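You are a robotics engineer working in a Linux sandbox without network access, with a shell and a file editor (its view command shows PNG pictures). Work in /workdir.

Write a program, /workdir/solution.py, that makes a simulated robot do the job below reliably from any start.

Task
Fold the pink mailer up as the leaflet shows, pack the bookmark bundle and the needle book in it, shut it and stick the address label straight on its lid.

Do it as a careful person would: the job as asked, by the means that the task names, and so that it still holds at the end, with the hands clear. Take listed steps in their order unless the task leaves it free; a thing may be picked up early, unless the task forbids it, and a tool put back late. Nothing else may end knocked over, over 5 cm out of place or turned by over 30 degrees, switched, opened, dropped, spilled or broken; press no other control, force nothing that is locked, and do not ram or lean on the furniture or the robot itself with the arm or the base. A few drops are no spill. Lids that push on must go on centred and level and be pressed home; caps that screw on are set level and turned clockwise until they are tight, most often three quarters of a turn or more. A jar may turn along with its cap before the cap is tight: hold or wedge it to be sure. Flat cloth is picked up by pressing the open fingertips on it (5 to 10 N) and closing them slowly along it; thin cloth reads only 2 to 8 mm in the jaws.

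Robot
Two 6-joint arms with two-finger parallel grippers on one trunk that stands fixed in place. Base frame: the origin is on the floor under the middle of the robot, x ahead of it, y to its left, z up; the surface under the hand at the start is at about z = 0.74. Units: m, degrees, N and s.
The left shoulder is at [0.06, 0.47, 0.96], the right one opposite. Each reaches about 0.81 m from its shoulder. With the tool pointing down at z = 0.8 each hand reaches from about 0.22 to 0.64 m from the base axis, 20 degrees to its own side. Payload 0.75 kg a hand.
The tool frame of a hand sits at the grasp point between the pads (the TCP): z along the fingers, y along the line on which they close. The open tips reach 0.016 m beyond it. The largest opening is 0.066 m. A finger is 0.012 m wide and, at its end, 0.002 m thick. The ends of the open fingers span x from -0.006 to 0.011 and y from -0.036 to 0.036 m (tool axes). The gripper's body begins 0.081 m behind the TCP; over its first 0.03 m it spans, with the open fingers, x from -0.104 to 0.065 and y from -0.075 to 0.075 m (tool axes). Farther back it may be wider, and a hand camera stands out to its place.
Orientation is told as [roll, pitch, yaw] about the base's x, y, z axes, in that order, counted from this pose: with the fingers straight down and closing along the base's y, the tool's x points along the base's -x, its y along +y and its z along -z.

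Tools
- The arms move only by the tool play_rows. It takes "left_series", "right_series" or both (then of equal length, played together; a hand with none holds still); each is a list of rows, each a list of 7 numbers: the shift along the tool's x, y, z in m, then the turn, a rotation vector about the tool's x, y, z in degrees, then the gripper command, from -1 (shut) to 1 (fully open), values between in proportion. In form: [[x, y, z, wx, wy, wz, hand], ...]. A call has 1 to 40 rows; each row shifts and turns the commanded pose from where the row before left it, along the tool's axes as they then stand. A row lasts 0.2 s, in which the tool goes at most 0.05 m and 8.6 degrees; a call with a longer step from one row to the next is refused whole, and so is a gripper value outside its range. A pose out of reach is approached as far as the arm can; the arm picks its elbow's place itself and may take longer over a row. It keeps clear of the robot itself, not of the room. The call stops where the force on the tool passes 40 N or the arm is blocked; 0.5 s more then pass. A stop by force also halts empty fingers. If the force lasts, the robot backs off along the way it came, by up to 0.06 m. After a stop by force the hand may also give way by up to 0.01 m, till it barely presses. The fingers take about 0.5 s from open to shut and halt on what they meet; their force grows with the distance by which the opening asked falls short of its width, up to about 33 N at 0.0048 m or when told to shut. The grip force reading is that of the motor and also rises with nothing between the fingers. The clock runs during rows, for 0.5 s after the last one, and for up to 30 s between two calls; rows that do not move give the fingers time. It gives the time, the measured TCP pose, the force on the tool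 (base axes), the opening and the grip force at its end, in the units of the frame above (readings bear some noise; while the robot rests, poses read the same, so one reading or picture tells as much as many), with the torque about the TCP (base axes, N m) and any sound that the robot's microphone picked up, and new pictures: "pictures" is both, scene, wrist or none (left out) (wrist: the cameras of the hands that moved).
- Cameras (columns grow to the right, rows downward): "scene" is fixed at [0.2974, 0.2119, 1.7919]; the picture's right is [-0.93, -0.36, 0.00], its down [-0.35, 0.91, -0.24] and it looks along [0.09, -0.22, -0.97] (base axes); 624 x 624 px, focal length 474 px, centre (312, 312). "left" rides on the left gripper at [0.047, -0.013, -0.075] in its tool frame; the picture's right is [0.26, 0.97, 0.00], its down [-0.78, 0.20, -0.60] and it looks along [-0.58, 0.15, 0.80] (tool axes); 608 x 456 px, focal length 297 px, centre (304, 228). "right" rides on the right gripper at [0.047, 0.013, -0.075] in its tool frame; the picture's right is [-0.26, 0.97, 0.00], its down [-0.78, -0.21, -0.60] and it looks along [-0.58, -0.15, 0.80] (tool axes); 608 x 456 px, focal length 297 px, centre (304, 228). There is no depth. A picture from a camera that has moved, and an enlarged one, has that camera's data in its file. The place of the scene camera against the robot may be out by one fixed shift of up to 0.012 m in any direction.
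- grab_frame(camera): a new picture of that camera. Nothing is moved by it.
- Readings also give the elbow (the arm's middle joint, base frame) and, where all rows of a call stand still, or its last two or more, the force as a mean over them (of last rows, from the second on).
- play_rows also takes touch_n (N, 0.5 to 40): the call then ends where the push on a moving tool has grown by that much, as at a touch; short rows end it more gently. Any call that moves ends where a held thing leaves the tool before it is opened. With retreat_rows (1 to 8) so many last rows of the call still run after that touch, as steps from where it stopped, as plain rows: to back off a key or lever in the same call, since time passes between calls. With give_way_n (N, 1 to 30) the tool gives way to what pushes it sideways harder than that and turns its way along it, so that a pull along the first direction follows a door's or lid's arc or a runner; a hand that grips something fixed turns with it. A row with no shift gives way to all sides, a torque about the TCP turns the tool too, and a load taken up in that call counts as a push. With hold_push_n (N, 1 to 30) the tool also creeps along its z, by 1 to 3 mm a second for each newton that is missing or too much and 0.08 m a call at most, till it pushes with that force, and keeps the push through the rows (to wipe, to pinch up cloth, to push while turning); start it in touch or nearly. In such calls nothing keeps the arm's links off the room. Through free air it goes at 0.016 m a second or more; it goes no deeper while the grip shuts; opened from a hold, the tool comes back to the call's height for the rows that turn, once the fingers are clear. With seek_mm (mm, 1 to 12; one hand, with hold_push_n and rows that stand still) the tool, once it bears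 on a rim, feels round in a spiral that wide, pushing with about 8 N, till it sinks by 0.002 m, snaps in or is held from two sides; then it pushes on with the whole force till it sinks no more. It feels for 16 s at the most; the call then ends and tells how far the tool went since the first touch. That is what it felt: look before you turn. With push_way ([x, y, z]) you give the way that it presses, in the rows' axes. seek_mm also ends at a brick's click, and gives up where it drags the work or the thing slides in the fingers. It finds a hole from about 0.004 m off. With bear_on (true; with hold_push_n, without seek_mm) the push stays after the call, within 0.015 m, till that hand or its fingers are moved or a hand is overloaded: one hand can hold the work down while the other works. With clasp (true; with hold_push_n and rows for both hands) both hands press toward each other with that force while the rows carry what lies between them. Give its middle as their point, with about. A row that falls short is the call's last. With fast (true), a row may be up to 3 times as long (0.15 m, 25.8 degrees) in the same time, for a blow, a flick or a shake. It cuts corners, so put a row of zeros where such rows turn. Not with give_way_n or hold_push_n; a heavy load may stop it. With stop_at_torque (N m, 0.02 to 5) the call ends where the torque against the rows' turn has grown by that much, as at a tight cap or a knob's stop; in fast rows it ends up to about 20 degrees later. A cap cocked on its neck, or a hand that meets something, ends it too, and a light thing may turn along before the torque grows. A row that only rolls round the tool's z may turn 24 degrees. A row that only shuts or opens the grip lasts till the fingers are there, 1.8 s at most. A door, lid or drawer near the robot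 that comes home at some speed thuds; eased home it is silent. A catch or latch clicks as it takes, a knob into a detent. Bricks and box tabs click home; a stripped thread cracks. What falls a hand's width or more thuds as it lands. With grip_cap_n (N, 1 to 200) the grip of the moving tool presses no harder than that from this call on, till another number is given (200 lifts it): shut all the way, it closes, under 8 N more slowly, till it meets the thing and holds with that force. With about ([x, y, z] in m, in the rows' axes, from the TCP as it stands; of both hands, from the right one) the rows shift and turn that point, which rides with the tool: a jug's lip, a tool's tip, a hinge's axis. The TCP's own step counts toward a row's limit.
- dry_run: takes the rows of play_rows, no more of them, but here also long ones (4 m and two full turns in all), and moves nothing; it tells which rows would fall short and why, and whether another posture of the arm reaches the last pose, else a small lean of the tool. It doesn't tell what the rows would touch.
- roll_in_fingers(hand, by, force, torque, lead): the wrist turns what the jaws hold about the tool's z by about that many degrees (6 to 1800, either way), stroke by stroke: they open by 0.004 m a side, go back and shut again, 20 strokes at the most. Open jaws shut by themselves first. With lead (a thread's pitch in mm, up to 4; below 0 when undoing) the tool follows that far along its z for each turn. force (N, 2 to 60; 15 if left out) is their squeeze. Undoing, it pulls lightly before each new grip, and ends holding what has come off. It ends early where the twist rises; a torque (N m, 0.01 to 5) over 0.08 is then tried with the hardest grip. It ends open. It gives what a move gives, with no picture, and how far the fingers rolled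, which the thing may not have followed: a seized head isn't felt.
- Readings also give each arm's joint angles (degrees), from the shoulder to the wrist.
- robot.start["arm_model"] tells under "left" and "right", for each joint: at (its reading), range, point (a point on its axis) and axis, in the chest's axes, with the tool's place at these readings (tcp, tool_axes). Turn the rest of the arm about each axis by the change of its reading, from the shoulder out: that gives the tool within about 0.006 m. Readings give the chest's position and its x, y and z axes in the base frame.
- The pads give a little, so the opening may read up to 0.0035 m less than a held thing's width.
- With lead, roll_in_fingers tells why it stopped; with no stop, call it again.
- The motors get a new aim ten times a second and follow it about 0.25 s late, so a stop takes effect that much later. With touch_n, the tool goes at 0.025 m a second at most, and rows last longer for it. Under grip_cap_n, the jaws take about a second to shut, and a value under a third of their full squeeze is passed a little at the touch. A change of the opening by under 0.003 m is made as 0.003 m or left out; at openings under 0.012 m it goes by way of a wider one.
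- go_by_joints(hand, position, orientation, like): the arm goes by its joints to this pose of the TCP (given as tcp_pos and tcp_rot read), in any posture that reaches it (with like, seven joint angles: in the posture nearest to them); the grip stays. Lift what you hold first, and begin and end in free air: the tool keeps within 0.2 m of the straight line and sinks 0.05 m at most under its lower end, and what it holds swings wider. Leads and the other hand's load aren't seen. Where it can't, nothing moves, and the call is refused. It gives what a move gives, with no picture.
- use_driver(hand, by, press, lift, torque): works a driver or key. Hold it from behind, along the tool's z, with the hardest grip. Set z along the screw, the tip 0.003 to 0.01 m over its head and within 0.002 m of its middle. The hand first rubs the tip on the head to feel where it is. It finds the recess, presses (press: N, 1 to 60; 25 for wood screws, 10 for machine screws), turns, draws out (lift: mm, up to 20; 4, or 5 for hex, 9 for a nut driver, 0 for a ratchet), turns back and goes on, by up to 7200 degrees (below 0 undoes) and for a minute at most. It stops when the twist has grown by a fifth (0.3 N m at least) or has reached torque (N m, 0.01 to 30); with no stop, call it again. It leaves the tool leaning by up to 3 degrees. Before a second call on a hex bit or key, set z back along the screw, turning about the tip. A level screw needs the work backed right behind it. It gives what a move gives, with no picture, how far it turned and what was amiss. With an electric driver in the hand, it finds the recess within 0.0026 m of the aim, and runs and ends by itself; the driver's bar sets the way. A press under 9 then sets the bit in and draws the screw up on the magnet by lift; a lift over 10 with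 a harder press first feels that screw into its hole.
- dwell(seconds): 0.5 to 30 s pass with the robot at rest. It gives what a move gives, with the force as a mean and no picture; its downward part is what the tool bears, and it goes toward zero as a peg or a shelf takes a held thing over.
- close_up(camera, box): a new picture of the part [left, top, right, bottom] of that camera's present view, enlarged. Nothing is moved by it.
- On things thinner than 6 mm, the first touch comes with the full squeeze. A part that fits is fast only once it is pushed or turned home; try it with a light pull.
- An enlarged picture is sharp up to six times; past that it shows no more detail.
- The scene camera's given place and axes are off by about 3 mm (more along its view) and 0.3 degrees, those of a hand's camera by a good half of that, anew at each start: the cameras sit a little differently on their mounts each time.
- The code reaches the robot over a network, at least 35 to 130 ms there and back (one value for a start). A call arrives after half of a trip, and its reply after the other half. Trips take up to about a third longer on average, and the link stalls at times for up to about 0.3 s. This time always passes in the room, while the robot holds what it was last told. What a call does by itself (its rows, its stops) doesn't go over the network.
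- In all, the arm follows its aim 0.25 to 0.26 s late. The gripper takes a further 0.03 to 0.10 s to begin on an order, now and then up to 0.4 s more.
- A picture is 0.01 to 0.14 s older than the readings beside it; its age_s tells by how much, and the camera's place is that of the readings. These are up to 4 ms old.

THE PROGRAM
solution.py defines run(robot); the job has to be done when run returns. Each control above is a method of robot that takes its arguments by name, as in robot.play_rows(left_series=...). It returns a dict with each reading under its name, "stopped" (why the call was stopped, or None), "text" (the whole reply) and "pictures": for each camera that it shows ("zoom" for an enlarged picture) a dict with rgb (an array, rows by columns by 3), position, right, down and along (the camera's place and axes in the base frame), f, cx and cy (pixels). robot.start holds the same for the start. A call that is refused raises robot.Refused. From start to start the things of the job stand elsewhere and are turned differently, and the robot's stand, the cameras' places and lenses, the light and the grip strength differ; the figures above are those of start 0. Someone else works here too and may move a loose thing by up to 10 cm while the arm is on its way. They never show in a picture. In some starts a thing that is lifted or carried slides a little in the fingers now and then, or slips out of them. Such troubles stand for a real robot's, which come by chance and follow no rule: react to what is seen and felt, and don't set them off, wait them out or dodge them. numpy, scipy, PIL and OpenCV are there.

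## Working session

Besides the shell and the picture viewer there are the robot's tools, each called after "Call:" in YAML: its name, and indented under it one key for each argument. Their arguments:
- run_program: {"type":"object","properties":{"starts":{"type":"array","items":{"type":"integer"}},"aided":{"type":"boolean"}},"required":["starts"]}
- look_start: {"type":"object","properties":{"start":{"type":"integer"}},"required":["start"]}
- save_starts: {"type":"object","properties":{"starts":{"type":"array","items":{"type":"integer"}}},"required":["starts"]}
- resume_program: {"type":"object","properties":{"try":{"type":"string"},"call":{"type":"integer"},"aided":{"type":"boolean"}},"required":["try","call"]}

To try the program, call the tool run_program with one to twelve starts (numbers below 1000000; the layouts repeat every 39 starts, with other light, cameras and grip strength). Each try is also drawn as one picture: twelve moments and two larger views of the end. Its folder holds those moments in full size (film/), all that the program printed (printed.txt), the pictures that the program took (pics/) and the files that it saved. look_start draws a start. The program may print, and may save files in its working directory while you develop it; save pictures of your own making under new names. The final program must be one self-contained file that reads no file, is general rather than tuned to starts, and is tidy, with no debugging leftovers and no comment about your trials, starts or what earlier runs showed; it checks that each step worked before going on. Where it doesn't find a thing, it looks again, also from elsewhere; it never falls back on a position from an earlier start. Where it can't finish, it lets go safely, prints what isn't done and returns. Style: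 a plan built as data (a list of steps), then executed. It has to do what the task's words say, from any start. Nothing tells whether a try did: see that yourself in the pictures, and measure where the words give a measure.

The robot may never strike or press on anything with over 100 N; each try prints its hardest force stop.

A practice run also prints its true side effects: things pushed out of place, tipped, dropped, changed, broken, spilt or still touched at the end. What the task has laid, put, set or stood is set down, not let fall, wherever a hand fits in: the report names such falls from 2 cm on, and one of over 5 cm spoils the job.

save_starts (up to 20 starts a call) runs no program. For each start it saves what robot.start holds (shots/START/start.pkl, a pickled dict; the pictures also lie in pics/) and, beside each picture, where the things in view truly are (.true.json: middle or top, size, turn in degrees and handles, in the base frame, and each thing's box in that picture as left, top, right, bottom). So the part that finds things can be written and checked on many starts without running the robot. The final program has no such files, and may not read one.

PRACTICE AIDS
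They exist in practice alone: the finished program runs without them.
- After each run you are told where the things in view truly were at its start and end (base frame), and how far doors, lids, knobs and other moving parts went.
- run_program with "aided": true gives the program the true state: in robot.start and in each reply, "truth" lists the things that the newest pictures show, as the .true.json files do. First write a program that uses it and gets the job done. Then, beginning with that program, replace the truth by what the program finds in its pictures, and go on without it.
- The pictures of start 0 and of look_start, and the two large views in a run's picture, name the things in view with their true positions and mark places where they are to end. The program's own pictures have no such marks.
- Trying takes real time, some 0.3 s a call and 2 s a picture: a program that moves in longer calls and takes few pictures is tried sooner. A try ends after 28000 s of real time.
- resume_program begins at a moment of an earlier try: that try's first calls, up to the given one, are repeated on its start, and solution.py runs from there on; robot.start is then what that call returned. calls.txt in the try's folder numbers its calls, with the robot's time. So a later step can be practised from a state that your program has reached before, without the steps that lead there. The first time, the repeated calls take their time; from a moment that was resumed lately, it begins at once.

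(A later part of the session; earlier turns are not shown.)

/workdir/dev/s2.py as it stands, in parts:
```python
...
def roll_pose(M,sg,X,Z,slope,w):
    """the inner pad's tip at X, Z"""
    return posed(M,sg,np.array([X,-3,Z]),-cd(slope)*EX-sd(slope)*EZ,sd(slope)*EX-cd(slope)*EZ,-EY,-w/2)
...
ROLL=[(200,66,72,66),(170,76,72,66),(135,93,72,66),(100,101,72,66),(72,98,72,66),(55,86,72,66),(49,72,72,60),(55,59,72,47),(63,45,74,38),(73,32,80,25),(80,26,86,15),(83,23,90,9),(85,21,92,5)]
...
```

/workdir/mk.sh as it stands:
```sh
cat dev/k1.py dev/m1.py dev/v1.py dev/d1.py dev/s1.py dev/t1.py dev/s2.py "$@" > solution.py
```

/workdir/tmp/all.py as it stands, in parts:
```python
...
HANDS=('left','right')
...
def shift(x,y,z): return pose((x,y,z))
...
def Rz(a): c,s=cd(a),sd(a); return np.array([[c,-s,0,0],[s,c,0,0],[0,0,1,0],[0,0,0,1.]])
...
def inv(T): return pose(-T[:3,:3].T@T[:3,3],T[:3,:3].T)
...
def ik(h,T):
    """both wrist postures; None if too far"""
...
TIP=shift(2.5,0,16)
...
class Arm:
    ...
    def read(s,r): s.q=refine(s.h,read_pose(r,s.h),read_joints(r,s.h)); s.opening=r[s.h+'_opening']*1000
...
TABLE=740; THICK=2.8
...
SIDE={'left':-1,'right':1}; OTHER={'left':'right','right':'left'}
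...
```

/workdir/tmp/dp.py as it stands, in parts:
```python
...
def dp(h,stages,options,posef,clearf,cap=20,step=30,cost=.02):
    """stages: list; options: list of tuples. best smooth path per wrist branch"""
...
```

```bash
cd /workdir; cat dev/t1.py dev/s2.py dev/e23.py dev/e24.py dev/fake.py dev/geo.py
```

```text
# ---------------------------------------------------------------- free travel
def shell(x,y,z,step=14):
    g=[np.linspace(a,b,int((b-a)/step)+2) for a,b in(x,y,z)]; P=np.array(np.meshgrid(*g)).reshape(3,-1).T
    return P[np.any([(P[:,i]==g[i][0])|(P[:,i]==g[i][-1]) for i in range(3)],0)]
FINGER=np.array([(x,y,-d) for d in(0,10,22,36,53,70,85) for x in np.linspace(np.interp(d,[0,75],[-5.8,-32]),np.interp(d,[0,55,70],[5.8,16,26]),2+d//30) for y in(0,np.interp(d,[0,53,70],[2.2,24,26]))])
BODY=np.vstack([shell((-32,20),(-77,77),(-117,-88)),shell((20,62),(-30,30),(-108,-83)),shell((-122,-60),(-27,27),(-155,-110)),shell((-30,26),(-28,28),(-235,-117),20)])
FOREARM=shell((-25,25),(-25,25),(-300,10),25)
def arm_points(h,q,width):
    L=links(h,q); F=FINGER+[0,max(width,0)/2,0]
    return np.vstack([at(L[5]@TIP,np.vstack([F,F*[1,-1,1],BODY])),at(L[3],FOREARM)])
def inside(poly,P):
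    return np.array([cv2.pointPolygonTest(np.array(poly,'f4'),tuple(map(float,p)),False)>=0 for p in P])
def fill(poly,step=8):
    lo,hi=np.min(poly,0),np.max(poly,0); P=np.mgrid[lo[0]:hi[0]:step,lo[1]:hi[1]:step].reshape(2,-1).T
    P=np.vstack([P[inside(poly,P)],samples(poly,step)[0]]); return np.c_[P,np.full(len(P),THICK/2)]
CARD={n:fill(p[3]) for n,p in PANELS.items()}
LEAFLET=np.array([-sd(60),0,cd(60)]),np.array([575,0,TABLE])
def room_test(rig,h):
    """a function that tells how far an arm posture keeps from everything"""
    b=rig.arm[OTHER[h]]; boxes=[PLATFORM,*rig.things.values()]
    card=cKDTree(np.vstack([at(rig.M@folded(n,rig.folds),P) for n,P in CARD.items()])); other=cKDTree(arm_points(b.h,b.qd+b.off,b.width))
    def room(q,width):
        P=arm_points(h,q,width)
        return min(card.query(P,distance_upper_bound=40)[0].min(),other.query(P,distance_upper_bound=60)[0].min()-15,P[:,2].min()-TABLE,((P-LEAFLET[1])@LEAFLET[0]).min(),*[box_distance(*x,P[:-len(FOREARM)] if x is PLATFORM else P) for x in boxes])
    return room
def travel(rig,h,T,bend=0,width=None,then=(),**how):
    """takes a free hand to T by the first way that keeps clear of everything"""
    a=rig.arm[h]; room=room_test(rig,h); A=a.goal(); out=-SIDE[h]; width=a.width if width is None else width; wide=max(width,a.width)
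    q0,q1=a.qd,a.solve(T,np.array([0,0,0,0,bend*90,0]),(0,0,0,1,abs(bend)*100,.3)) if bend else a.solve(T,a.qd)
    def near(T,q):
        yield []
        for S in(up(T,60),back(T,60),shift(0,60*out,70)@T,shift(-50,40*out,80)@T,up(back(T,70),80),shift(-30,130*out,130)@T):
            try: v=a.solve(S,q)
            except OutOfReach: continue
            if np.abs(v-q).max()<60: yield [v]
    def aside(q): return np.r_[-8*out,-5,100,q[3:]]
    routes=[[*u,*v,q1] for u in near(A,q0) for v in near(T,q1)]
    routes+=[[*u,aside((u or [q0])[0]),aside((v or [q1])[0]),*v,q1] for u in near(A,q0) for v in near(T,q1)]
    routes.sort(key=lambda r:np.abs(np.diff([q0,*r],axis=0)*[2,2,2,1,1,.5]).max(1).sum()+10*len(r))
    ends=[(a.tip(q)[:3,3],room(q+a.off,wide)-3) for q in(q0,q1)]; best=(-999,None); legs={}
    def leg(p,q):
        key=p.tobytes()+q.tobytes()
        if key not in legs:
            legs[key]=min(room(x+a.off,wide)-min(25,*[r+.2*np.linalg.norm(a.tip(x)[:3,3]-e) for e,r in ends]) for x in a.swing(p,q))
        return legs[key]
    for r in routes:
        margin=np.inf
        for p,q in zip([q0,*r],r):
            margin=min(margin,leg(p,q))
            if margin<=best[0]: break
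        else: best=margin,r
        if best[0]>=0: break
    if best[0]<0: print('tight way',h,getattr(rig,'tag',''),round(best[0]))
    return rig.move(**{h:[Grip(width,1),*[Joints(q) for q in best[1]],*then]},**how)
def relocate(rig):
    if not FAKE: angles(rig,'back'); rig.M=rig.trueM
FRONT=[(0,150,26,5,42,-15,66),(1,124,26,4,42,-15,66),(0,105,44,5,42,-15,66),(26,104,46,15,34,-8,66),(10,104,46,-3,38,-15,66),(10,72,46,-3,36,-15,66),(30,68,50,0,22,0,66),(45,62,51,0,10,20,50),(61,60,51,0,2,30,28),(77,60,51,0,0,32,22),(92,60,51,0,-4,32,22)]
def over(t): return t,np.interp(t,[45,75],[58,48]),52,0,np.interp(t,[45,60,90,139,154],[10,2,-8,-31,-44]),np.interp(t,[45,60],[22,30]),np.interp(t,[45,60,90,130],[50,28,28,31])
def hold(rig,h,k,force,bend):
    press(rig,h,stand(rig.M,SIDE[h],*k),force,bend); relocate(rig); print('holder',at(inv(rig.M),rig.arm[h].tip()[:3,3]).round(1))
def front_wall(rig,h):
    o=OTHER[h]; sg=SIDE[h]; a=rig.arm[h]; M=rig.M; n='LR'[h=='right']
    rig.tag='off'; let_up(rig,o); park(rig,o); relocate(rig); M=rig.M
    rig.tag='pry'; pry(rig,h,n+' front ear',lambda t,w:pry_pose(M,sg,(134.6,-77),EX,53,EY,0,t,w),53,6,28,1); relocate(rig); M=rig.M
    rig.tag='near'; travel(rig,h,shift(0,-30*sg,60)@wall_pose(M,sg,'front',*FRONT[0]),-1); hold(rig,o,((30,0,3),20,-25,-120),25,1)
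    rig.move(**{h:[up(wall_pose(rig.M,sg,'front',*FRONT[0]),4)]}); rig.settle(h); a.extra=0; mark(rig,'under')
    swing_wall(rig,h,'front',FRONT); a.extra=0; rig.folds[n+' front ear']=5
    rig.move(**{h:[To(wall_pose(rig.M,sg,'front',*FRONT[-3]),(0,0,0),28),To(wall_pose(rig.M,sg,'front',*FRONT[-4])@shift(0,0,0),None,50),wall_pose(rig.M,sg,'front',38,62,51,0,16,15,50)]},free=False); rig.folds['front']=46; print(angles(rig)); mark(rig,'lifted')
    rig.tag='hop'; let_up(rig,o); hold(rig,o,((72,21,3),45,0,100),26,1)
    swing_wall(rig,h,'front',[over(t) for t in(51,63,77,91,105,118,131,141,150,154,154)],4,None,.6); mark(rig,'f150')
def front_end(rig,h,goal):
    o=OTHER[h]; sg=SIDE[h]; a=rig.arm[h]
    rig.call('dwell',seconds=30); a.extra=0
    swing_wall(rig,h,'front',[over(125),over(91)],0,88); relocate(rig)
    K=lambda M,Z,w:wall_pose(M,sg,'front',87,48,50,Z,0,30,w)
    rig.move(**{h:[To(K(rig.M,-8,19),(0,0,0),19)]},free=False); rig.tag='off'; let_up(rig,o,up(rig.arm[o].goal(),70))
    rig.held={h:2.8}; rig.move(**{h:[To(K(rig.M,0,2.8),None,3),Grip(0,4)]},speed=20,free=False); rig.M=goal
    rig.tag='square'; rig.move(**{h:[K(goal,0,2.8)]},speed=30,turn=10,free=False,hold=2); rig.held={}
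    rig.move(**{h:[Grip(30),back(K(goal,0,2.8),60)]},free=False); print(angles(rig)); mark(rig,'frontdone')
EARS=[(155,-32,14),(116,-32,14),(120,6,26),(110,26,34),(92,32,38),(76,31,37),(72,34,30),(65,28,24),(61,17,13)]
def ear_pose(M,sg,wall,angle,X,Z,w): return wall_pose(M,sg,wall,angle,X,28,Z-w,0,32,w)
def hook_pose(M,sg,X,Z,slope):
    """the lower pad's tip at X, Z; the fingers point inward and down by slope"""
    return posed(M,sg,np.array([X,0,Z]),-cd(slope)*EX-sd(slope)*EZ,sd(slope)*EX-cd(slope)*EZ,EY,33)
def roll_pose(M,sg,X,Z,slope,w):
    """the inner pad's tip at X, Z"""
    return posed(M,sg,np.array([X,-3,Z]),-cd(slope)*EX-sd(slope)*EZ,sd(slope)*EX-cd(slope)*EZ,-EY,-w/2)
HOOK=[(228,4,42),(204,4,42),(188,13,40),(177,38,32),(151,69,28),(122,87,28),(92,92,28),(130,83,28),(165,60,30),(215,62,34)]
ROLL=[(200,66,72,66),(170,76,72,66),(135,93,72,66),(100,101,72,66),(72,98,72,66),(55,86,72,66),(49,72,72,60),(55,59,72,47),(63,45,74,38),(73,32,80,25),(80,26,86,15),(83,23,90,9),(85,21,92,5)]
def err(rig,h): a=rig.arm[h]; return (rig.M[:3,:3].T@(a.tip()-a.goal())[:3,3]).round().astype(int)
def fold_ear(rig,h,wall):
    sg=SIDE[h]; n='LR'[h=='right']+' '+wall+' ear'; a=rig.arm[h]; P=lambda k:ear_pose(rig.M,sg,wall,rig.folds[wall],*k); rig.tag=n
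    _,bend=ease(rig,h,[P(k) for k in EARS]); travel(rig,h,P(EARS[0]),bend,14); rig.settle(h)
    rig.move(**{h:[To(P(k),None,k[2]) for k in EARS[1:6]]},speed=50,free=False); rig.folds[n]=90; print(angles(rig,n,wall),err(rig,h))
    rig.move(**{h:[To(P(k),None,k[2]) for k in EARS[6:8]]},speed=30,free=False); rig.folds[n]=135; print(angles(rig,n,wall),err(rig,h))
    rig.folds[n]=160; rig.move(**{h:[To(P(EARS[8]),None,EARS[8][2])]},speed=15,free=False,hold=3); print(angles(rig,n,wall),err(rig,h),round(a.opening,1)); rig.call('dwell',seconds=5)
    rig.folds[n]=88; rig.move(**{h:[To(P((72,40,36)),None,36),To(P((80,46,43)),None,43),To(P((92,50,50)),None,50),P((110,46,50)),P((140,40,50))]},speed=40,free=False); print(angles(rig))
def learn(rig):
    if not FAKE: angles(rig); rig.folds.update(rig.true); rig.M=rig.trueM
def raise_side(rig,h):
    sg=SIDE[h]; n='LR'[h=='right']+' '; a=rig.arm[h]; A=lambda:angles(rig,n+'outer',n+'top',n+'inner',n+'front ear',n+'back ear','front','back')
    rig.tag='pry'; pry(rig,h,n+'inner',lambda t,w:pry_pose(rig.M,sg,(213.3,22),EX,58,-EY,0,t,w),58,11,31,0); relocate(rig)
    P=lambda k:hook_pose(rig.M,sg,*k); _,bend=ease(rig,h,[P(k) for k in HOOK])
    rig.tag='hook'; travel(rig,h,up(P(HOOK[0]),30),bend,66,[up(P(HOOK[0]),4)]); rig.settle(h)
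    rig.move(**{h:[P(k) for k in HOOK[:7]]},speed=50,free=False); print(A(),err(rig,h))
    rig.move(**{h:[P(k) for k in HOOK[7:]]},speed=80,free=False); print(A()); rig.folds.update({n+'outer':44,n+'top':4,n+'inner':14}); relocate(rig); mark(rig,'hooked')
    roll_side(rig,h)
def roll_side(rig,h):
    sg=SIDE[h]; n='LR'[h=='right']+' '; a=rig.arm[h]; A=lambda:angles(rig,n+'outer',n+'top',n+'inner',n+'front ear',n+'back ear','front','back')
    P=lambda k:roll_pose(rig.M,sg,*k); _,bend=ease(rig,h,[P(k) for k in ROLL]); rig.tag='roll'; travel(rig,h,P(ROLL[0]),bend,66); rig.settle(h)
    for k in ROLL[1:]:
        rig.tag='roll%d'%k[1]; r=rig.move(**{h:[To(P(k),None,k[3])]},speed=40,turn=20,free=False); print(k,A(),err(rig,h),round(a.opening),*[l for l in r['text'].split('\n') if 'sound' in l or 'click' in l])
    snap(rig,rig.M,'side',(50*sg,0,30),130); mark(rig,'rolled')
def run(robot):
    rig,d=resume(robot,'031_start24/pinched'); h='left'; goal=shift(370,40,TABLE)@Rz(-90)
    slide(rig,h,((0,-18,3),38,-75,-90),goal); overfold_back(rig,h)
    rig.folds.update({'back':87,'lid':-31,'L back ear':-20,'R back ear':-20}); learn(rig)
    front_wall(rig,h); front_end(rig,h,goal); rig.folds.update({'front':87,'L front ear':-20,'R front ear':-20}); learn(rig)
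    hold(rig,'right',((55,-4,3),32,-5,-140),25,1)
    fold_ear(rig,'left','front'); learn(rig); fold_ear(rig,'left','back'); learn(rig); mark(rig,'ears')
    raise_side(rig,'left')
    rig.move(left=[Grip(40),up(rig.arm[h].goal(),70)],free=False); print(angles(rig))
def run(robot):
    rig,_=resume(robot,'045_start24/ears'); h='left'
    raise_side(rig,'left')
    rig.move(left=[Grip(40),up(rig.arm[h].goal(),70)],free=False); print(angles(rig))
"""offline stand-in: python3 dev/fake.py START [-v] (runs solution.py; checks reach, joints, clearances)"""
import sys,json,glob,pickle,numpy as np
G={}; exec(open('solution.py').read(),G); exec(open('dev/geo.py').read(),G); globals().update({k:v for k,v in G.items() if k[0]!='_'})
def truth_of(n):
    t={}
    for f in glob.glob(f'shots/{n%39}/pics/*.true.json'):
        d=json.load(open(f)); t.update({x['name']:x for x in (d if isinstance(d,list) else d['things'])})
    return list(t.values())
class Fake:
    def __init__(s,n,verbose=True):
        s.start=pickle.load(open(f'shots/{n%39}/start.pkl','rb')); s.start['truth']=truth_of(n); s.things=things_of(s.start['truth'])
        s.r=dict(s.start); s.rows=0; s.folds={}; s.M=None; s.verbose=verbose; s.log=[]
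    def watch(s,rig,steps):
        s.rig=rig; o=[]; worst={}; new=dict(getattr(rig,'folds',{})); M=getattr(rig,'M',None); n=len(next(iter(steps.values())))
        for i in sorted(set(list(range(0,n,2))+[n-1])):
            t=(i+1)/n; st={h:((steps[h][i][0],steps[h][i][1]) if h in steps else (rig.arm[h].qd,rig.arm[h].width)) for h in HANDS}
            st={h:(q,w if w>0 or not hasattr(rig,'held') else rig.held.get(h,0)) for h,(q,w) in st.items()}
            f={k:s.folds.get(k,0)*(1-t)+v*t for k,v in new.items()}
            for k,d in clearances(st,between(s.M,M,t) if s.M is not None else M,f,s.things).items(): worst[k]=min(worst.get(k,99),d)
        s.folds=new; s.M=M; s.rows+=n
        for h,p in steps.items():
            Q=np.array([x[0] for x in p]); m=np.abs(Q[:,4]).min(); o.append(h[0]+(f' SING{m:.0f}' if m<12 else '')+(str(Q[-1].round().astype(int)) if '-q' in sys.argv else ''))
        lim=lambda k:-4.6 if 'tip' in k[0] and not k[1].startswith('r.') else -1.9 if 'fing' in k[0] and not k[1].startswith('r.') else 15 if k[1]=='robot' or k[1].startswith('r.') else 5
        bad={k:d for k,d in worst.items() if d<lim(k)}; tag=getattr(rig,'tag','') or 'line%d'%next(f.lineno for f in __import__('inspect').stack() if f.function not in('watch','play','move','settle','together'))
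        s.log.append((tag,bad))
        if s.verbose and (bad or '-v' in sys.argv or 'SING' in ''.join(o)): print('  ',tag,n,*o,*[f'{a}/{b}:{d:.0f}' for (a,b),d in bad.items()])
    def play_rows(s,**k):
        for h in HANDS:
            if h+'_series' in k:
                a=s.rig.arm[h]; T=fk(h,a.qd); sg=-1 if h=='left' else 1
                s.r[h+'_tcp_pos']=T[:3,3]/1000; s.r[h+'_tcp_rot']=Rotation.from_matrix(T[:3,:3]@DOWN).as_euler('xyz',degrees=True)
                s.r[h+'_joint angles']=np.insert(a.qd*[sg,1,1,sg,1,sg],2,0); s.r[h+'_opening']=max(a.width,getattr(s.rig,'held',{}).get(h,0))/1000
        return dict(s.r,text='',stopped=None)
    def dwell(s,**k): return dict(s.r,text='',stopped=None)
G['FAKE']=True
if __name__=='__main__':
    G['print']=(lambda *a,**k:print(*a) if len(a)>1 and isinstance(a[1],str) and a[1] in HANDS else None) if '-p' in sys.argv else lambda *a,**k:print(*a) if isinstance(a[0],str) and a[0]=='tight way' else None
    f=Fake(int(sys.argv[1])); G['run'](f); print('rows',f.rows)
def box_pts(x,y,z,step=8):
    g=[np.linspace(a,b,max(2,int(abs(b-a)/step)+1)) for a,b in (x,y,z)]; P=np.array(np.meshgrid(*g)).reshape(3,-1).T
    return P[np.any([(P[:,i]==g[i][0])|(P[:,i]==g[i][-1]) for i in range(3)],0)]
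def cyl_pts(r,z0,z1,step=12):
    a=np.arange(0,360,30); return np.array([(r*cd(t),r*sd(t),z) for z in np.arange(z0,z1+1,step) for t in a])
def finger_pts():
    P=[]
    for d in np.r_[0:20:2,20:89:4]:
        y0=np.interp(d,[0,25,75,88],[0,1,6,6]); y1=np.interp(d,[0,53,70,88],[2.2,24,26,26]); x0=np.interp(d,[0,75,88],[-5.8,-32,-32]); x1=np.interp(d,[0,55,70,88],[5.8,16,26,26])
        P.append(box_pts((x0,x1),(y0,y1),(-d,-d),3 if d<20 else 6) if d==0 else np.array([(x,y,-d) for x in np.linspace(x0,x1,5) for y in (y0,y1)]+[(x,y,-d) for x in (x0,x1) for y in np.linspace(y0,y1,4)[1:-1]]))
    return np.vstack(P)
FP=finger_pts()
BODYD={'rail':box_pts((-32,20),(-77,77),(-117,-88)),'cam':box_pts((20,62),(-30,30),(-108,-83)),'D405':np.vstack([box_pts((-122,-60),(-27,27),(-155,-110)),box_pts((-60,-30),(-20,20),(-135,-110))]),'wrist':cyl_pts(33,-235,-117)-[2.5,0,0]}
def hand_pts(h,q,w):
    L=links(h,q); T=L[5]@TIP; w=max(w,0)/2; o={}
    for n,s in(('-',-1),('+',1)):
        P=(FP+[0,w,0])*[1,s,1]; k=P[:,2]>-11; o['tip'+n]=at(T,P[k]); o['fing'+n]=at(T,P[~k])
    for n,P in BODYD.items(): o[n]=at(T,P)
    o['fore']=at(L[3],cyl_pts(30,-300,10,20))
    return o
def poly_sd(poly,P):
    poly=np.array(poly,float); a=poly; b=np.roll(poly,-1,0); e=b-a; w=P[:,None]-a
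    t=np.clip((w*e).sum(2)/(e*e).sum(1),0,1); d=np.linalg.norm(w-t[...,None]*e,axis=2).min(1)
    c=((a[:,1]>P[:,None,1])!=(b[:,1]>P[:,None,1]))&(w[...,0]<e[:,0]*w[...,1]/np.where(e[:,1]==0,1e-9,e[:,1]))
    return np.where(c.sum(1)%2==1,-d,d)
def panel_dist(name,T,P):
    Q=at(inv(T),P); z=np.abs(Q[:,2]-THICK/2)-THICK/2; k=z<20
    if not k.any(): return 20
    d=poly_sd(PANELS[name][3],Q[k,:2]); z=z[k]; out=np.where((d>0)|(z>0),np.hypot(np.maximum(d,0),np.maximum(z,0)),np.maximum(d,z)).min()
    s=Q[k,2][(d<0)&(z<12)]-THICK/2
    if len(s) and s.min()<0<s.max(): out=min(out,max(d[z<5].min() if (z<5).any() else -3,-min(-s.min(),s.max())-1.4))
    return out
def box_dist(T,half,P):
    d=np.abs(at(inv(T),P))-half; return (np.linalg.norm(np.maximum(d,0),axis=1)+np.minimum(d.max(1),0)).min()
def clearances(state,M,folds,things={},hands=HANDS):
    """state: hand -> (q,width). returns {(what,what):distance}"""
    pts={h:hand_pts(h,*state[h]) for h in state}; o={}
    Ts={n:M@folded(n,folds) for n in PANELS} if M is not None else {}
    for h in hands:
        for n,P in pts[h].items():
            key=h[0]+'.'+n; o[key,'table']=P[:,2].min()-TABLE
            o[key,'robot']=box_dist(shift(-140,0,825),np.array([300,700,35]),P)
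            for t,(T,half) in things.items(): o[key,t]=box_dist(T,half,P)
            for p,T in Ts.items(): o[key,p]=panel_dist(p,T,P)
    if len(state)==2:
        names=list(pts['right']); B=np.vstack(list(pts['right'].values())); lab=np.repeat(range(len(names)),[len(p) for p in pts['right'].values()]); tree=cKDTree(B)
        for n,P in pts['left'].items():
            d,j=tree.query(P); o['l.'+n,'r.'+names[lab[j[d.argmin()]]]]=d.min()-5
    return o
def things_of(truth):
    o={}
    for t in truth:
        c=np.array(t.get('centre',t.get('top',[0,0,0])))*1000; T=shift(c[0],c[1],TABLE)@Rz(t.get('yaw',0))
        if t['name']=='address label': o['feeder']=(T@shift(0,36,38),np.array([60,71,38]))
        if t['name']=='white order tray': o['tray']=(T@shift(0,0,10),np.array([85,115,11]))
    return o
```

```bash
cd /workdir; cat tmp/lib.py tmp/dp.py tmp/f1.py tmp/h2.py tmp/f3.py
```

```text
import sys,os
os.system('cat dev/k1.py dev/m1.py dev/v1.py dev/d1.py dev/s1.py dev/t1.py dev/s2.py > tmp/all.py')
import json,glob,pickle
exec(open('tmp/all.py').read()); exec(open('dev/geo.py').read())
def truth_of(n):
    t={}
    for f in glob.glob(f'shots/{n%39}/pics/*.true.json'):
        d=json.load(open(f)); t.update({x['name']:x for x in (d if isinstance(d,list) else d['things'])})
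    return list(t.values())
def sol(h,T):
    qs=[q for q in ik(h,T@inv(TIP)) if np.all(q>LIMITS[:,0]+3) and np.all(q<LIMITS[:,1]-3)]
    return min(qs,key=lambda q:abs(q[3])) if qs else None
def reach(h,T): return np.linalg.norm(at(T,(0,0,-216))-SHOULDER[h])
M0=shift(380,0,TABLE)@Rz(-90)
def cloud(w):
    P=[(FP+[0,max(w,0)/2,0])*[1,s,1] for s in(-1,1)]; P=np.vstack(P); k=P[:,2]>-11
    return P[k],P[~k],np.vstack(list(BODYD.values()))
def clear(T,w,foldsets,M=M0,others=(),skip=(),detail=False):
    """least room of fingers (x2) and body"""
    tip,fing,body=[at(T,P) for P in cloud(w)]; o={'table':body[:,2].min()-TABLE,'robot':box_dist(shift(-140,0,825),np.array([300,700,35]),body)-10}
    for f in foldsets:
        for n in PANELS:
            F=folded(n,f)
            if n in skip or abs(F[2,2]-1)<1e-6: continue
            F=M@F; o[n]=min(o.get(n,99),panel_dist(n,F,body)); o['f.'+n]=min(o.get('f.'+n,99),2*panel_dist(n,F,fing))
    for tree in others: o['hand']=min(o.get('hand',99),tree.query(np.vstack([fing,body]))[0].min()-12)
    k=min(o,key=o.get)
    return {k:round(v) for k,v in o.items() if v<15} if detail else (o[k],k)
def tree_of(T,w): return cKDTree(at(T,np.vstack(cloud(w))))
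def arm_ok(h,T,ys=(-45,15,70),xs=(0,)):
    r=99; br=[]
    for y in ys:
      for x in xs:
        qs=ik(h,shift(x,y,0)@T@inv(TIP))
        if not qs: return -1,0
        br.append([min((q-LIMITS[:,0]).min(),(LIMITS[:,1]-q).min(),abs(q[4])-10,(q[2]-30)/2) for q in qs])
    m=np.min(br,0); return m.max(),(1,-1)[m.argmax()]
exec(open('tmp/lib.py').read())
import itertools
M0=shift(370,0,TABLE)@Rz(-90)
def arm_margin(h,T,ys=(-45,15,70)):
    br=[]
    for y in ys:
        qs=ik(h,shift(0,y,0)@T@inv(TIP))
        if not qs: return np.array([-9,-9])
        br.append([min((q-LIMITS[:,0]).min(),(LIMITS[:,1]-q).min(),abs(q[4])-10,(q[2]-30)/2) for q in qs])
    return np.min(br,0)
def dp(h,stages,options,posef,clearf,cap=20,step=30,cost=.02):
    """stages: list; options: list of tuples. best smooth path per wrist branch"""
    S=[]
    for s in stages:
        row=[]
        for o in options(s):
            T=posef(s,o); m=arm_margin(h,T)
            if m.max()<4: continue
            c,k=clearf(s,o,T)
            if c>0: row.append((o,T,np.minimum(np.minimum(2*m,c),cap),k,np.array(ik(h,T@inv(TIP)))))
        S.append(row); 
        if not row: print('none at',s); return
    for b in(0,1):
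        val=[(-np.exp(-r[2][b]/5)*30,[r]) for r in S[0]]
        for row in S[1:]:
            Q=np.array([v[1][-1][4][b] for v in val]); V=np.array([v[0] for v in val]); new=[]
            for r in row:
                d=np.abs(Q-r[4][b]).max(1); sc=V-cost*d**2/10-1e3*(d>step*2); j=sc.argmax(); new.append((sc[j]-np.exp(-r[2][b]/5)*30,val[j][1]+[r]))
            val=new
        v=max(val,key=lambda v:v[0]); print('bend',(1,-1)[b],round(v[0],1))
        if v[0]>-100:
            for s,r in zip(stages,v[1]): print('  ',s,r[0],round(r[2][b]),r[3],r[4][b].round().astype(int))
def push_pose(M,sg,wall,angle,X,r,alpha,phi,roll):
    v=EY*(1 if wall=='back' else -1); F=M@folded(wall,{wall:angle}); e=cd(phi)*EX+sd(phi)*v
    z=-cd(alpha)*e+sd(alpha)*EZ; big=cd(roll)*(-sd(alpha)*e-cd(alpha)*EZ)+sd(roll)*(cd(phi)*v-sd(phi)*EX)
    T=posed(np.eye(4),sg,X*EX+(51.5+r)*v,z,np.cross(z,big),big)
    return F@up(T,-np.abs(T[2,:2])@[5.8,2.2])
exec(open('tmp/dp.py').read())
wall=sys.argv[1]; h=sys.argv[2]; sg=SIDE[h]; X=float(sys.argv[3]); n='LR'[h=='right']+' '
hold=tree_of(stand(M0,-sg,*(((0,-10,3),35,-75,110) if wall=='back' else ((77,23,3),39,-10,100))),0)
W=lambda s:np.interp(s,[90,135,158],[24,22,17])
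def cl(s,o,T):
    f={'back':s,'lid':-25 if s<120 else -40} if wall=='back' else {'front':s,'back':90,'lid':-25}
    soft=[n+wall+' ear',n+'wing']
    c,k=clear(T,W(s),[f],M0,[hold] if wall=='front' or s<=135 else [],skip=[wall]+soft[:1])
    body=at(T,cloud(W(s))[2]); F=M0@folded(wall,f)
    return min((c,k),*[(panel_dist(p,M0@folded(p,f),body),p) for p in[wall]+soft],(((body-LEAFLET[1])@LEAFLET[0]).min(),'leaf'),(body[:,2].min()-TABLE-4,'tray'),(40+o[0]*.5,'bend'))
dp(h,[75,90,105,120,135,147,158],lambda s:itertools.product(range(5,-60,-5),range(-10,45,5)),lambda s,o:wall_pose(M0,sg,wall,s,X,50,0,*o,W(s)),cl)
for s in(147,158,163): print(s,at(wall_pose(M0,sg,wall,s,X,50,0,-45,5,W(s)),cloud(W(s))[0])[:,2].min()-TABLE-2.8)
exec(open('tmp/lib.py').read())
def search(h,places,tilts,azs,fs,oth,n=6):
  res=[]
  for X,Y in places:
   for tilt in tilts:
    for az in azs:
      for roll in range(-180,180,20):
        T=stand(M0,SIDE[h],(X,Y,3),tilt,az,roll); m,b=arm_ok(h,T)
        if m<5: continue
        c=clear(T,0,fs,others=oth); res.append((round(c[0]),c[1],X,Y,tilt,az,roll,round(m),b,T))
  for r in sorted(res,reverse=True,key=lambda r:r[0])[:n]: print(r[:-1],clear(r[-1],0,fs,others=oth,detail=True))
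if __name__=='__main__':
  B=dict(front=82,back=82,lid=-26)
  for k in HOOK+ROLL:
    T=flap_pose(M0,-1,*k); print(k,np.round(arm_ok('left',T)),clear(T,k[3],[B],detail=True))
  for wall in('front','back'):
    for k in EARS:
      T=ear_pose(M0,-1,wall,82,*k); print(k,np.round(arm_ok('left',T)),{a:b for a,b in clear(T,k[2],[B],detail=True).items() if 'f.L '+wall not in a})
  oth=[tree_of(wall_pose(M0,-1,'front',k[0],max(k[1],60),*k[2:]),k[-1]) for k in FRONT[2::2]]
  search('right',[(15,14),(35,14)],(30,38),(15,30),[dict(back=45,front=f) for f in(105,125,140)],oth)
  oth=[tree_of(flap_pose(M0,-1,*k),k[3]) for k in ROLL[5:]]
  search('right',[(30,-12),(45,-12),(45,0)],(25,32,38),(-5,-20),[B],oth)
exec(open('tmp/h2.py').read().split("if __name__")[0]); M0=shift(370,0,TABLE)@Rz(-90); clear.__defaults__=(M0,)+clear.__defaults__[1:]
B={'back':87,'lid':-31,'L back ear':-20,'R back ear':-20}
if sys.argv[1]=='1':
    oth=[tree_of(wall_pose(M0,-1,'front',*k),k[-1]) for k in FRONT[2::2]]
    search('right',[(30,-8),(30,0),(42,-4)],(20,26,32),(-10,-25,-40),[dict(B,front=f) for f in(70,90)],oth,5)
else:
    oth=[tree_of(flap_pose(M0,-1,*k),k[3]) for k in ROLL[5:]]
    search('right',[(30,-8),(45,-8),(45,0),(55,-4)],(25,32,38),(-5,-20),[dict(B,front=87,**{'R front ear':-20})],oth,5)
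```

View /workdir/tmp/leaf.png

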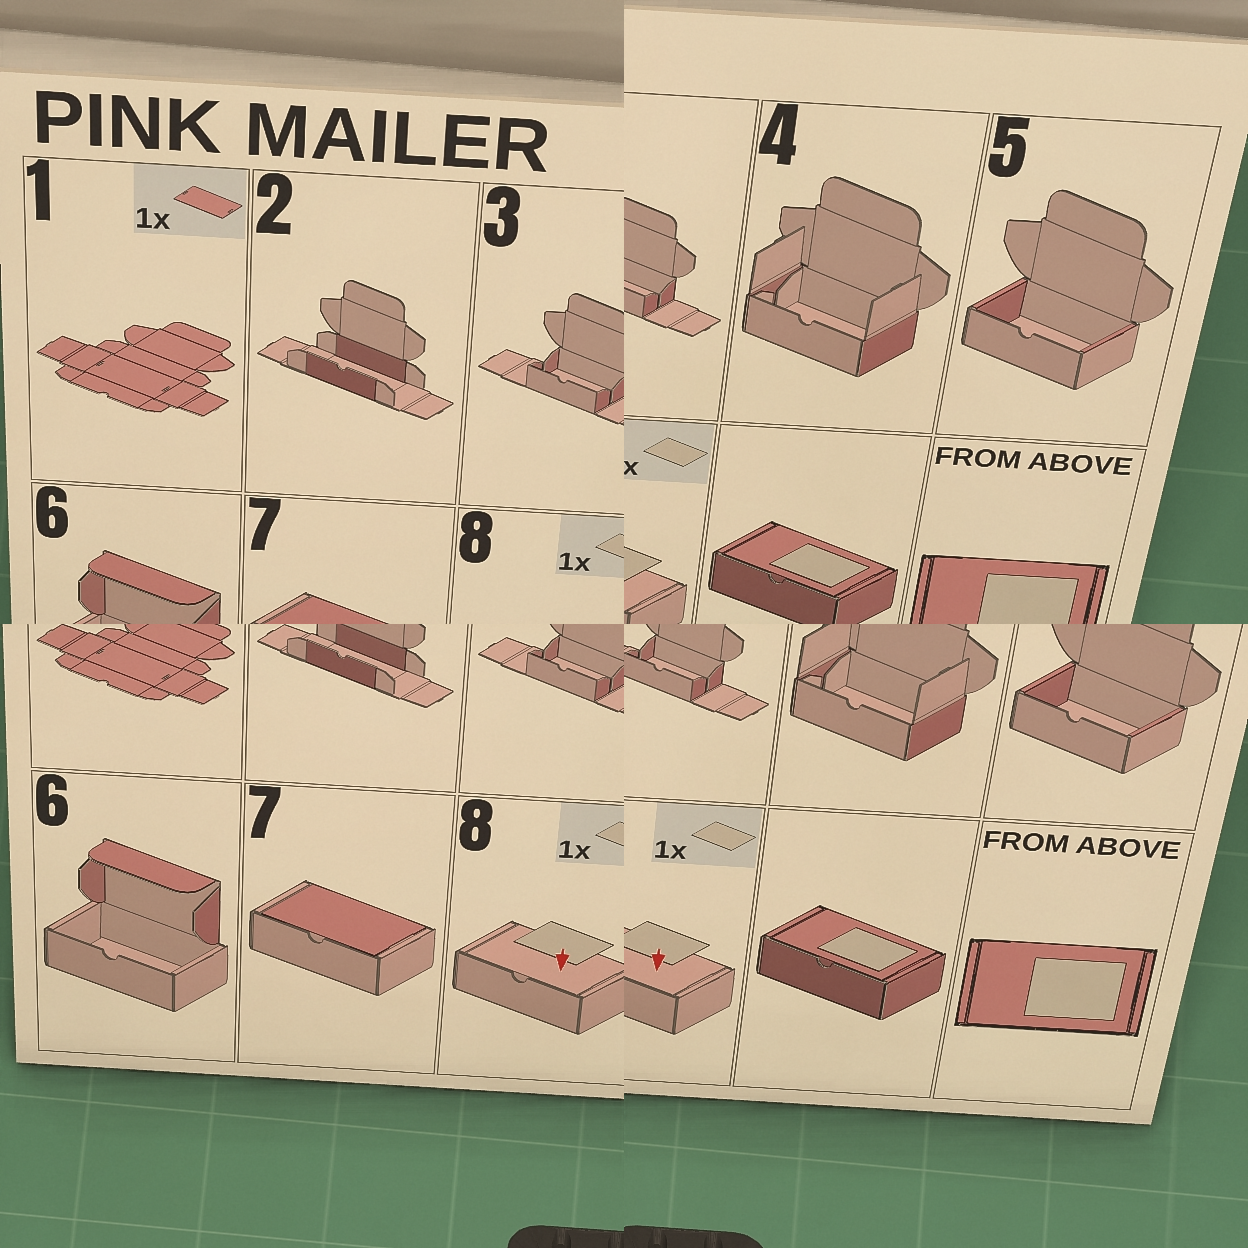

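```bash
cd /workdir; ls runs/046_start24 runs/045_start24; cat runs/046_start24/printed.txt; cat runs/045_start24/printed.txt | tail -40
```

```text
runs/045_start24:
backdone.pkl
calls.txt
ears.pkl
f150.pkl
film
film.png
frontdone.pkl
hooked.pkl
lifted.pkl
pics
printed.txt
solution.py
under.pkl

runs/046_start24:
calls.txt
film
film.png
pics
printed.txt
s218_side.png
s221_side.png
s224_side.png
s227_side.png
s230_side.png
s235_side.png
solution.py
front=88 back=82 LO=26 LT=1 LI=13 @[374  37 741]-91
[178  32  40   0] front=88 back=82 LFE=96 LBE=97 LO=27 LT=1 LI=13 @[374  37 741]-91 [-1  0  1] [4. 4. 2.] [ 2  0 -2]
[150  42  33   0] front=88 back=82 LFE=96 LBE=97 LO=38 LT=2 LI=14 @[374  37 741]-91 [-1  1  0] [ 1. -0.  3.] [ 2  0 -2]
[120  44  30   0] front=88 back=81 LFE=96 LBE=97 LO=50 LT=-3 LI=13 @[377  35 741]-93 [-15  13   5] [ 28.   8. -13.] [ 4  2 -2]
[105  43  30   0] front=88 back=81 LFE=96 LBE=97 LO=68 LT=-5 LI=13 @[379  34 741]-94 [-12  17  13] [ 26.   6. -19.] [ 4  2 -2]
[93 42 30  0] front=88 back=81 LFE=96 LBE=97 LO=86 LT=-0 LI=12 @[379  34 741]-94 [-3  3  0] [6. 3. 2.] [ 4  2 -2]
[93 40 29 22] front=87 back=81 LFE=111 LBE=97 LO=91 LT=-0 LI=12 @[379  34 741]-94 [-10   8  -5] [12.  2.  1.] [ 4  2 -2]
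[93 38 28 44] front=87 back=81 LFE=119 LBE=97 LO=91 LT=-0 LI=12 @[380  34 745]-95 [-17  10 -10] [25.  7. -1.] [4 3 0]
STOP 231 stopped in row 2 (right hand): the force on the tool passed its limit at 40 N (t
[93 36 28 66] front=87 LFE=100 LBE=98 LO=91 LT=6 LI=20 @[380  33 741]-95 [0 0 0] [-0.  0.  1.] [0 0 0]
154 -3.0 front=151 back=82 LFE=-49 @[374  40 741]-100 [ -7.  -2. -11.] 30.8
154 -3.0 front=151 back=82 LFE=-51 @[375  40 741]-100 [ -9.  -3. -12.] 30.8
mark f150 137
front=86 back=80 lid=-30 RFE=-26 RBE=-21 LFE=-26 @[373  38 741]-90
mark frontdone 149
holder [55.9 -4.   4.5]
front=84 LFE=113 @[373  38 741]-90 [-3  1 -1]
front=94 LFE=144 @[374  38 741]-91 [-3 -2 -3]
front=92 LFE=164 @[375  37 741]-92 [-4  0 -3] 11.9
front=88 back=80 RFE=-26 RBE=-21 LFE=96 LBE=-21 @[375  37 741]-92
back=77 LBE=116 @[375  37 741]-92 [-2  0  2]
back=84 LBE=148 @[374  37 741]-91 [-5  6  1]
back=83 LBE=165 @[374  37 741]-91 [-3  2  1] 11.2
front=88 back=82 RFE=-26 RBE=-21 LFE=96 LBE=98 LW=12 @[374  37 741]-91
mark ears 188
pry L inner [ 0.3 -1.2 -1.1] 57.7 54.2 LI=33 @[374  37 741]-91 LI=11 @[374  37 741]-91
front=88 back=82 LFE=96 LO=59 LT=6 LI=18 @[374  37 741]-91
front=88 back=82 LO=26 LT=1 LI=13 @[374  37 741]-91
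mark hooked 208
[93 36 28 66] front=87 back=84 LFE=112 LBE=99 LO=91 LT=13 LI=27 @[382  32 741]-96 [-5  6 -3] 66 
[94. 34. 51. 60.] front=87 back=84 LFE=108 LBE=98 LO=91 LT=49 LI=32 @[382  32 741]-96 [-3  5 -1] 61 
[98. 32. 57. 51.] front=87 back=84 LFE=96 LBE=98 LO=84 LT=70 LI=32 @[382  32 741]-96 [-1  4  1] 51 
Traceback (most recent call last):
  File "solution.py", line 535, in run
    raise_side(rig,'left')
    ~~~~~~~~~~^^^^^^^^^^^^
  File "solution.py", line 526, in raise_side
    rig.tag='roll%d'%k[3]; rig.move(**{h:[To(P(k),None,k[3])]},speed=40,turn=20,free=False); k[3] and print(np.round(k[:4]),A(),err(rig,h),round(a.opening),rig.last.get('sound',''))
                           ~~~~~~~~^^^^^^^^^^^^^^^^^^^^^^^^^^^^^^^^^^^^^^^^^^^^^^^^^^^^^^^^
  File "solution.py", line 183, in move
    return s.play({h:s.arm[h].plan(w,speed,turn) for h,w in ways.items()},free,hold,**opt)
                     ~~~~~~~~~~~~~^^^^^^^^^^^^^^
  File "solution.py", line 128, in plan
    if dt<.02/n: raise OutOfReach(f'the {s.h} wrist cannot follow to {w.T[:3,3].round()}')
                 ^^^^^^^^^^^^^^^^^^^^^^^^^^^^^^^^^^^^^^^^^^^^^^^^^^^^^^^^^^^^^^^^^^^^^^^^^
<run_path>.OutOfReach: the left wrist cannot follow to [375. 118. 778.]
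```

```bash
cd /workdir; cat > tmp/g1.py <<'E'
exec(open('tmp/dp.py').read())
for h in HANDS:
  sg=SIDE[h]
  for y in (-45,40,70):
    M=shift(370,y,TABLE)@Rz(-90); print(h,y)
    for k in ROLL[::2]+ROLL[-1:]:
        qs=ik(h,roll_pose(M,sg,*k)@inv(TIP)); print('  ',k,*[q.round().astype(int) for q in qs])
    if h=='right': break
E
python3 tmp/g1.py
```

```text
left -45
   (200, 66, 72, 66) [-35  22 114 -25  36 164] [-35  22 114 155 -36 -16]
   (135, 93, 72, 66) [-43  24 103 -20  42 151] [-43  24 103 160 -42 -29]
   (72, 98, 72, 66) [-49  30  91 -16  46 142] [-49  30  91 164 -46 -38]
   (49, 72, 72, 60) [-51  36  86 -16  45 139] [-51  36  86 164 -45 -41]
   (63, 45, 74, 38) [-51  39  85 -14  44 139] [-51  39  85 166 -44 -41]
   (80, 26, 86, 15) [-54  45  75  -3  57 128] [-54  45  75 177 -57 -52]
   (85, 21, 92, 5) [-55  49  69   1  64 124] [ -55   49   69 -179  -64  -56]
   (85, 21, 92, 5) [-55  49  69   1  64 124] [ -55   49   69 -179  -64  -56]
left 40
   (200, 66, 72, 66) [-23  16 124 -29  36 180] [-23  16 124 151 -36   0]
   (135, 93, 72, 66) [-33  16 116 -24  40 165] [-33  16 116 156 -40 -15]
   (72, 98, 72, 66) [-40  21 107 -21  42 154] [-40  21 107 159 -42 -26]
   (49, 72, 72, 60) [-43  27 103 -21  39 152] [-43  27 103 159 -39 -28]
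   (63, 45, 74, 38) [-44  30 103 -19  38 151] [-44  30 103 161 -38 -29]
   (80, 26, 86, 15) [-47  34  96  -4  47 135] [-47  34  96 176 -47 -45]
   (85, 21, 92, 5) [-49  37  91   2  53 130] [ -49   37   91 -178  -53  -50]
   (85, 21, 92, 5) [-49  37  91   2  53 130] [ -49   37   91 -178  -53  -50]
left 70
   (200, 66, 72, 66) [ -19   15  127  -29   37 -175] [-19  15 127 151 -37   5]
   (135, 93, 72, 66) [-29  14 120 -25  40 170] [-29  14 120 155 -40 -10]
   (72, 98, 72, 66) [-37  18 111 -22  41 159] [-37  18 111 158 -41 -21]
   (49, 72, 72, 60) [-40  24 108 -23  38 157] [-40  24 108 157 -38 -23]
   (63, 45, 74, 38) [-40  27 108 -21  36 156] [-40  27 108 159 -36 -24]
   (80, 26, 86, 15) [-44  31 102  -4  44 139] [-44  31 102 176 -44 -41]
   (85, 21, 92, 5) [-46  34  98   2  50 132] [ -46   34   98 -178  -50  -48]
   (85, 21, 92, 5) [-46  34  98   2  50 132] [ -46   34   98 -178  -50  -48]
right -45
   (200, 66, 72, 66) [ 23  16 125  29  36 179] [  23   16  125 -151  -36   -1]
   (135, 93, 72, 66) [  32   16  117   24   40 -165] [  32   16  117 -156  -40   15]
   (72, 98, 72, 66) [  40   21  108   21   42 -155] [  40   21  108 -159  -42   25]
   (49, 72, 72, 60) [  43   26  104   21   39 -153] [  43   26  104 -159  -39   27]
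   (63, 45, 74, 38) [  43   29  104   19   37 -152] [  43   29  104 -161  -37   28]
   (80, 26, 86, 15) [  47   34   97    4   46 -136] [  47   34   97 -176  -46   44]
   (85, 21, 92, 5) [  49   37   92   -2   53 -130] [ 49  37  92 178 -53  50]
   (85, 21, 92, 5) [  49   37   92   -2   53 -130] [ 49  37  92 178 -53  50]
```

```bash
cd /workdir; sed -i 's/^ROLL=\[(200,66,72,66),(170,76,72,66),(135,93,72,66)/ROLL=[(205,68,84,66),(170,76,80,66),(135,93,74,66)/' dev/s2.py; sh mk.sh dev/e24.py; python3 dev/fake.py 24 -v -q
```

```text
   pry 23 l[-33  32 105  -6  43 150]
   pry 2 l[-33  32 105  -6  43 150]
   pry 6 l[-33  33 105  -6  42 150]
   pry 9 l[-34  33 105  -6  42 150]
   pry 13 l[-46  46  81  18  78 126] l.rail/L back ear:1 l.cam/L wing:-13
   pry 10 l[-46  41  81  17  82 128] l.rail/L back ear:1 l.cam/L wing:-13
   hook 35 l[-10  30 124 -82  49  59] l.cam/L wing:1
   hook 2 l[-10  30 124 -82  49  59]
   hook 22 l[-26  26 118 -97  53  50]
   hook 10 l[ -8  24 125 -82  58  56]
   roll 32 l[-27  17 117 -12  44 160]
   roll 2 l[-27  17 117 -12  44 160]
   roll76 5 l[-30  18 115 -17  44 161]
   roll93 5 l[-32  18 113 -24  43 164] l.fing+/L inner:-5
   roll101 5 l[-35  20 109 -25  44 161]
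   roll98 4 l[-38  22 105 -24  44 157] l.fing-/L inner:-4
   roll86 3 l[-40  25 102 -24  43 155]
   roll72 2 l[-41  28 101 -25  41 155]
   roll59 2 l[-41  29 102 -25  40 156]
   roll45 2 l[-42  31 101 -23  40 154]
   roll32 2 l[-43  33  98 -15  43 146] l.rail/L inner:5
   roll26 2 l[-45  35  94  -8  49 139] l.fing+/L front ear:-2
   roll23 1 l[-46  37  91  -4  53 135] l.fing+/L front ear:-4
   roll21 1 l[-47  38  89  -2  55 134] l.fing+/L front ear:-6
   roll21 9 l[-47  31  87  -2  65 134]
rows 209
```

Call:
resume_program:
  try: "045_start24"
  call: 188
  aided: true

```text
start 24: the program ran to its end; ended at 390 s after 59 calls; force stops 0; side effects: order box is still touched; picture: runs/047_start24/film.png
truly, at the start (base frame, m): pink mailer middle [0.38, 0.101, 0.741], turned -79.0 degrees; bookmark bundle middle [0.538, 0.422, 0.753], turned -84.0 degrees; pink mailer inside top [0.384, 0.102, 0.743], turned -79.0 degrees; needle book middle [0.433, 0.414, 0.753], turned -90.0 degrees; address label middle [0.429, -0.276, 0.815], turned -107.0 degrees; pink mailer right front ear middle [0.322, -0.022, 0.741], turned to -0.0 degrees (shut 90.0, open 0.0); pink mailer right outer wall middle [0.402, -0.017, 0.741], turned to -0.0 degrees (shut 90.0, open 0.0); pink mailer front wall middle [0.301, 0.086, 0.741], turned to 0.0 degrees (shut 90.0, open 0.0); pink mailer right wall top middle [0.409, -0.05, 0.741], turned to -0.0 degrees (shut 90.0, open 0.0); pink mailer right inner wall middle [0.414, -0.081, 0.741], turned to -0.0 degrees (shut 90.0, open 0.0); white order tray middle [0.483, 0.418, 0.746], turned -86.0 degrees; pink mailer left lid wing middle [0.519, 0.23, 0.741], turned to 0.0 degrees (shut 90.0, open 0.0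); pink mailer left back ear middle [0.437, 0.224, 0.741], turned to 0.0 degrees (shut 90.0, open 0.0); pink mailer left inner wall middle [0.345, 0.283, 0.741], turned to -0.0 degrees (shut 90.0, open 0.0); pink mailer right back ear middle [0.479, 0.008, 0.741], turned to 0.0 degrees (shut 90.0, open 0.0); pink mailer left wall top middle [0.351, 0.252, 0.741], turned to -0.0 degrees (shut 90.0, open 0.0)
truly, at the end (base frame, m): pink mailer middle [0.374, 0.037, 0.741], turned -91.0 degrees; bookmark bundle middle [0.538, 0.422, 0.753], turned -84.0 degrees; pink mailer inside top [0.378, 0.037, 0.743], turned -91.0 degrees; needle book middle [0.433, 0.414, 0.753], turned -90.0 degrees; address label middle [0.429, -0.276, 0.815], turned -107.0 degrees; pink mailer left inner wall middle [0.376, 0.142, 0.812], turned to 45.3 degrees (shut 90.0, open 0.0); pink mailer right outer wall middle [0.371, -0.084, 0.742], turned to 0.1 degrees (shut 90.0, open 0.0); pink mailer left wall top middle [0.376, 0.165, 0.791], turned to 45.6 degrees (shut 90.0, open 0.0); pink mailer right front ear middle [0.309, -0.069, 0.769], turned to -25.9 degrees (shut 90.0, open 0.0); pink mailer left front ear middle [0.345, 0.125, 0.771], turned to 89.8 degrees (shut 90.0, open 0.0); pink mailer front wall middle [0.321, 0.038, 0.771], turned to 87.5 degrees (shut 90.0, open 0.0); pink mailer left back ear middle [0.409, 0.125, 0.772], turned to 87.1 degrees (shut 90.0, open 0.0); pink mailer left outer wall middle [0.376, 0.147, 0.764], turned to 50.5 degrees (shut 90.0, open 0.0); pink mailer right back ear middle [0.435, -0.073, 0.768], turned to -20.5 degrees (shut 90.0, open 0.0); pink mailer right wall top middle [0.371, -0.116, 0.742], turned to 0.9 degrees (shut 90.0, open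 0.0); pink mailer left lid wing middle [0.462, 0.136, 0.843], turned to 11.5 degrees (shut 90.0, open 0.0)
truly, parts that move: pink mailer right front ear turns from 90 (shut) to 0 (open) degrees: -0 at the start, -47.5 to -0 on the way, -25.9 at the end; pink mailer right outer wall turns from 90 (shut) to 0 (open) degrees: -0 at the start, -0 to 2.8 on the way, 0.1 at the end; pink mailer front wall turns from 90 (shut) to 0 (open) degrees: 0 at the start, 0 to 151.7 on the way, 87.5 at the end; pink mailer right wall top turns from 90 (shut) to 0 (open) degrees: -0 at the start, -0 to 1.9 on the way, 0.9 at the end; pink mailer right inner wall turns from 90 (shut) to 0 (open) degrees: -0 at the start, -0 to -0 on the way, -0 at the end; pink mailer left lid wing turns from 90 (shut) to 0 (open) degrees: 0 at the start, 0 to 12.1 on the way, 11.5 at the end; pink mailer left back ear turns from 90 (shut) to 0 (open) degrees: 0 at the start, -39.5 to 165.4 on the way, 87.1 at the end; pink mailer left inner wall turns from 90 (shut) to 0 (open) degrees: -0 at the start, -0 to 86.8 on the way, 45.3 at the end
pry L inner [ 2.   0.8 -0.6] 59.8 58.4 LI=30 @[374  37 741]-91 LI=9 @[374  37 741]-91
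front=88 back=82 LBE=97 LO=84 LT=6 LI=17 @[374  37 741]-91 [-2 -1 -2]
front=88 back=82 LO=39 LT=1 LI=12 @[374  37 741]-91
mark hooked 208
(170, 76, 80, 66) front=88 back=82 LO=32 LT=12 LI=28 @[374  37 741]-91 [-4  0  0] 66
(135, 93, 74, 66) front=88 back=82 LFE=96 LO=56 LT=8 LI=23 @[374  37 741]-91 [-3  1  1] 66
(100, 101, 72, 66) front=88 back=82 LFE=96 LBE=97 LO=78 LT=6 LI=18 @[374  37 741]-91 [-2 -1 -2] 66
(72, 98, 72, 66) front=88 LFE=96 LBE=97 LO=91 LT=10 LI=23 @[374  37 741]-91 [-3  1 -2] 66
(55, 86, 72, 66) front=88 LFE=96 LBE=97 LO=91 LT=29 LI=30 @[374  37 741]-91 [-5  1 -1] 66
(49, 72, 72, 60) front=88 back=82 LFE=96 LBE=97 LO=91 LT=50 LI=31 @[374  37 741]-91 [-3  2  1] 60
(55, 59, 72, 47) front=88 back=82 LFE=96 LBE=97 LO=88 LT=70 LI=31 @[374  37 741]-91 [1 2 1] 47
(63, 45, 74, 38) front=88 back=82 LFE=96 LBE=99 LO=88 LT=61 LI=62 @[374  37 741]-91 [4 2 4] 37
(73, 32, 80, 25) front=88 back=82 LFE=91 LBE=89 LO=88 LT=84 LI=69 @[374  37 741]-91 [3 1 2] 26
(80, 26, 86, 15) front=88 back=82 LFE=90 LBE=89 LO=89 LT=85 LI=81 @[374  37 741]-91 [2 1 4] 17
(83, 23, 90, 9) front=88 back=82 LFE=90 LBE=92 LO=90 LT=81 LI=85 @[374  37 741]-91 [3 1 6] 16
(85, 21, 92, 5) front=88 back=82 LFE=91 LBE=93 LO=90 LT=80 LI=87 @[374  37 741]-91 [4 1 7] 17
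mark rolled 243
front=88 RFE=-26 RBE=-20 LFE=90 LBE=87 LO=50 LT=46 LI=45 LW=12 @[374  37 741]-91
```

```bash
cd /workdir; ls runs/047_start24; tail -12 runs/047_start24/calls.txt | cut -c1-250
```

```text
calls.txt
film
film.png
hooked.pkl
pics
printed.txt
rolled.pkl
s243_side.png
solution.py
236 383.9 s grab_frame
237 385.4 s play_rows
238 385.4 s grab_frame
239 386.2 s play_rows
240 386.2 s grab_frame
241 387.0 s play_rows
242 387.0 s grab_frame
243 387.1 s close_up
244 389.5 s play_rows
245 389.6 s grab_frame
246 389.6 s grab_frame
247 389.7 s grab_frame
```

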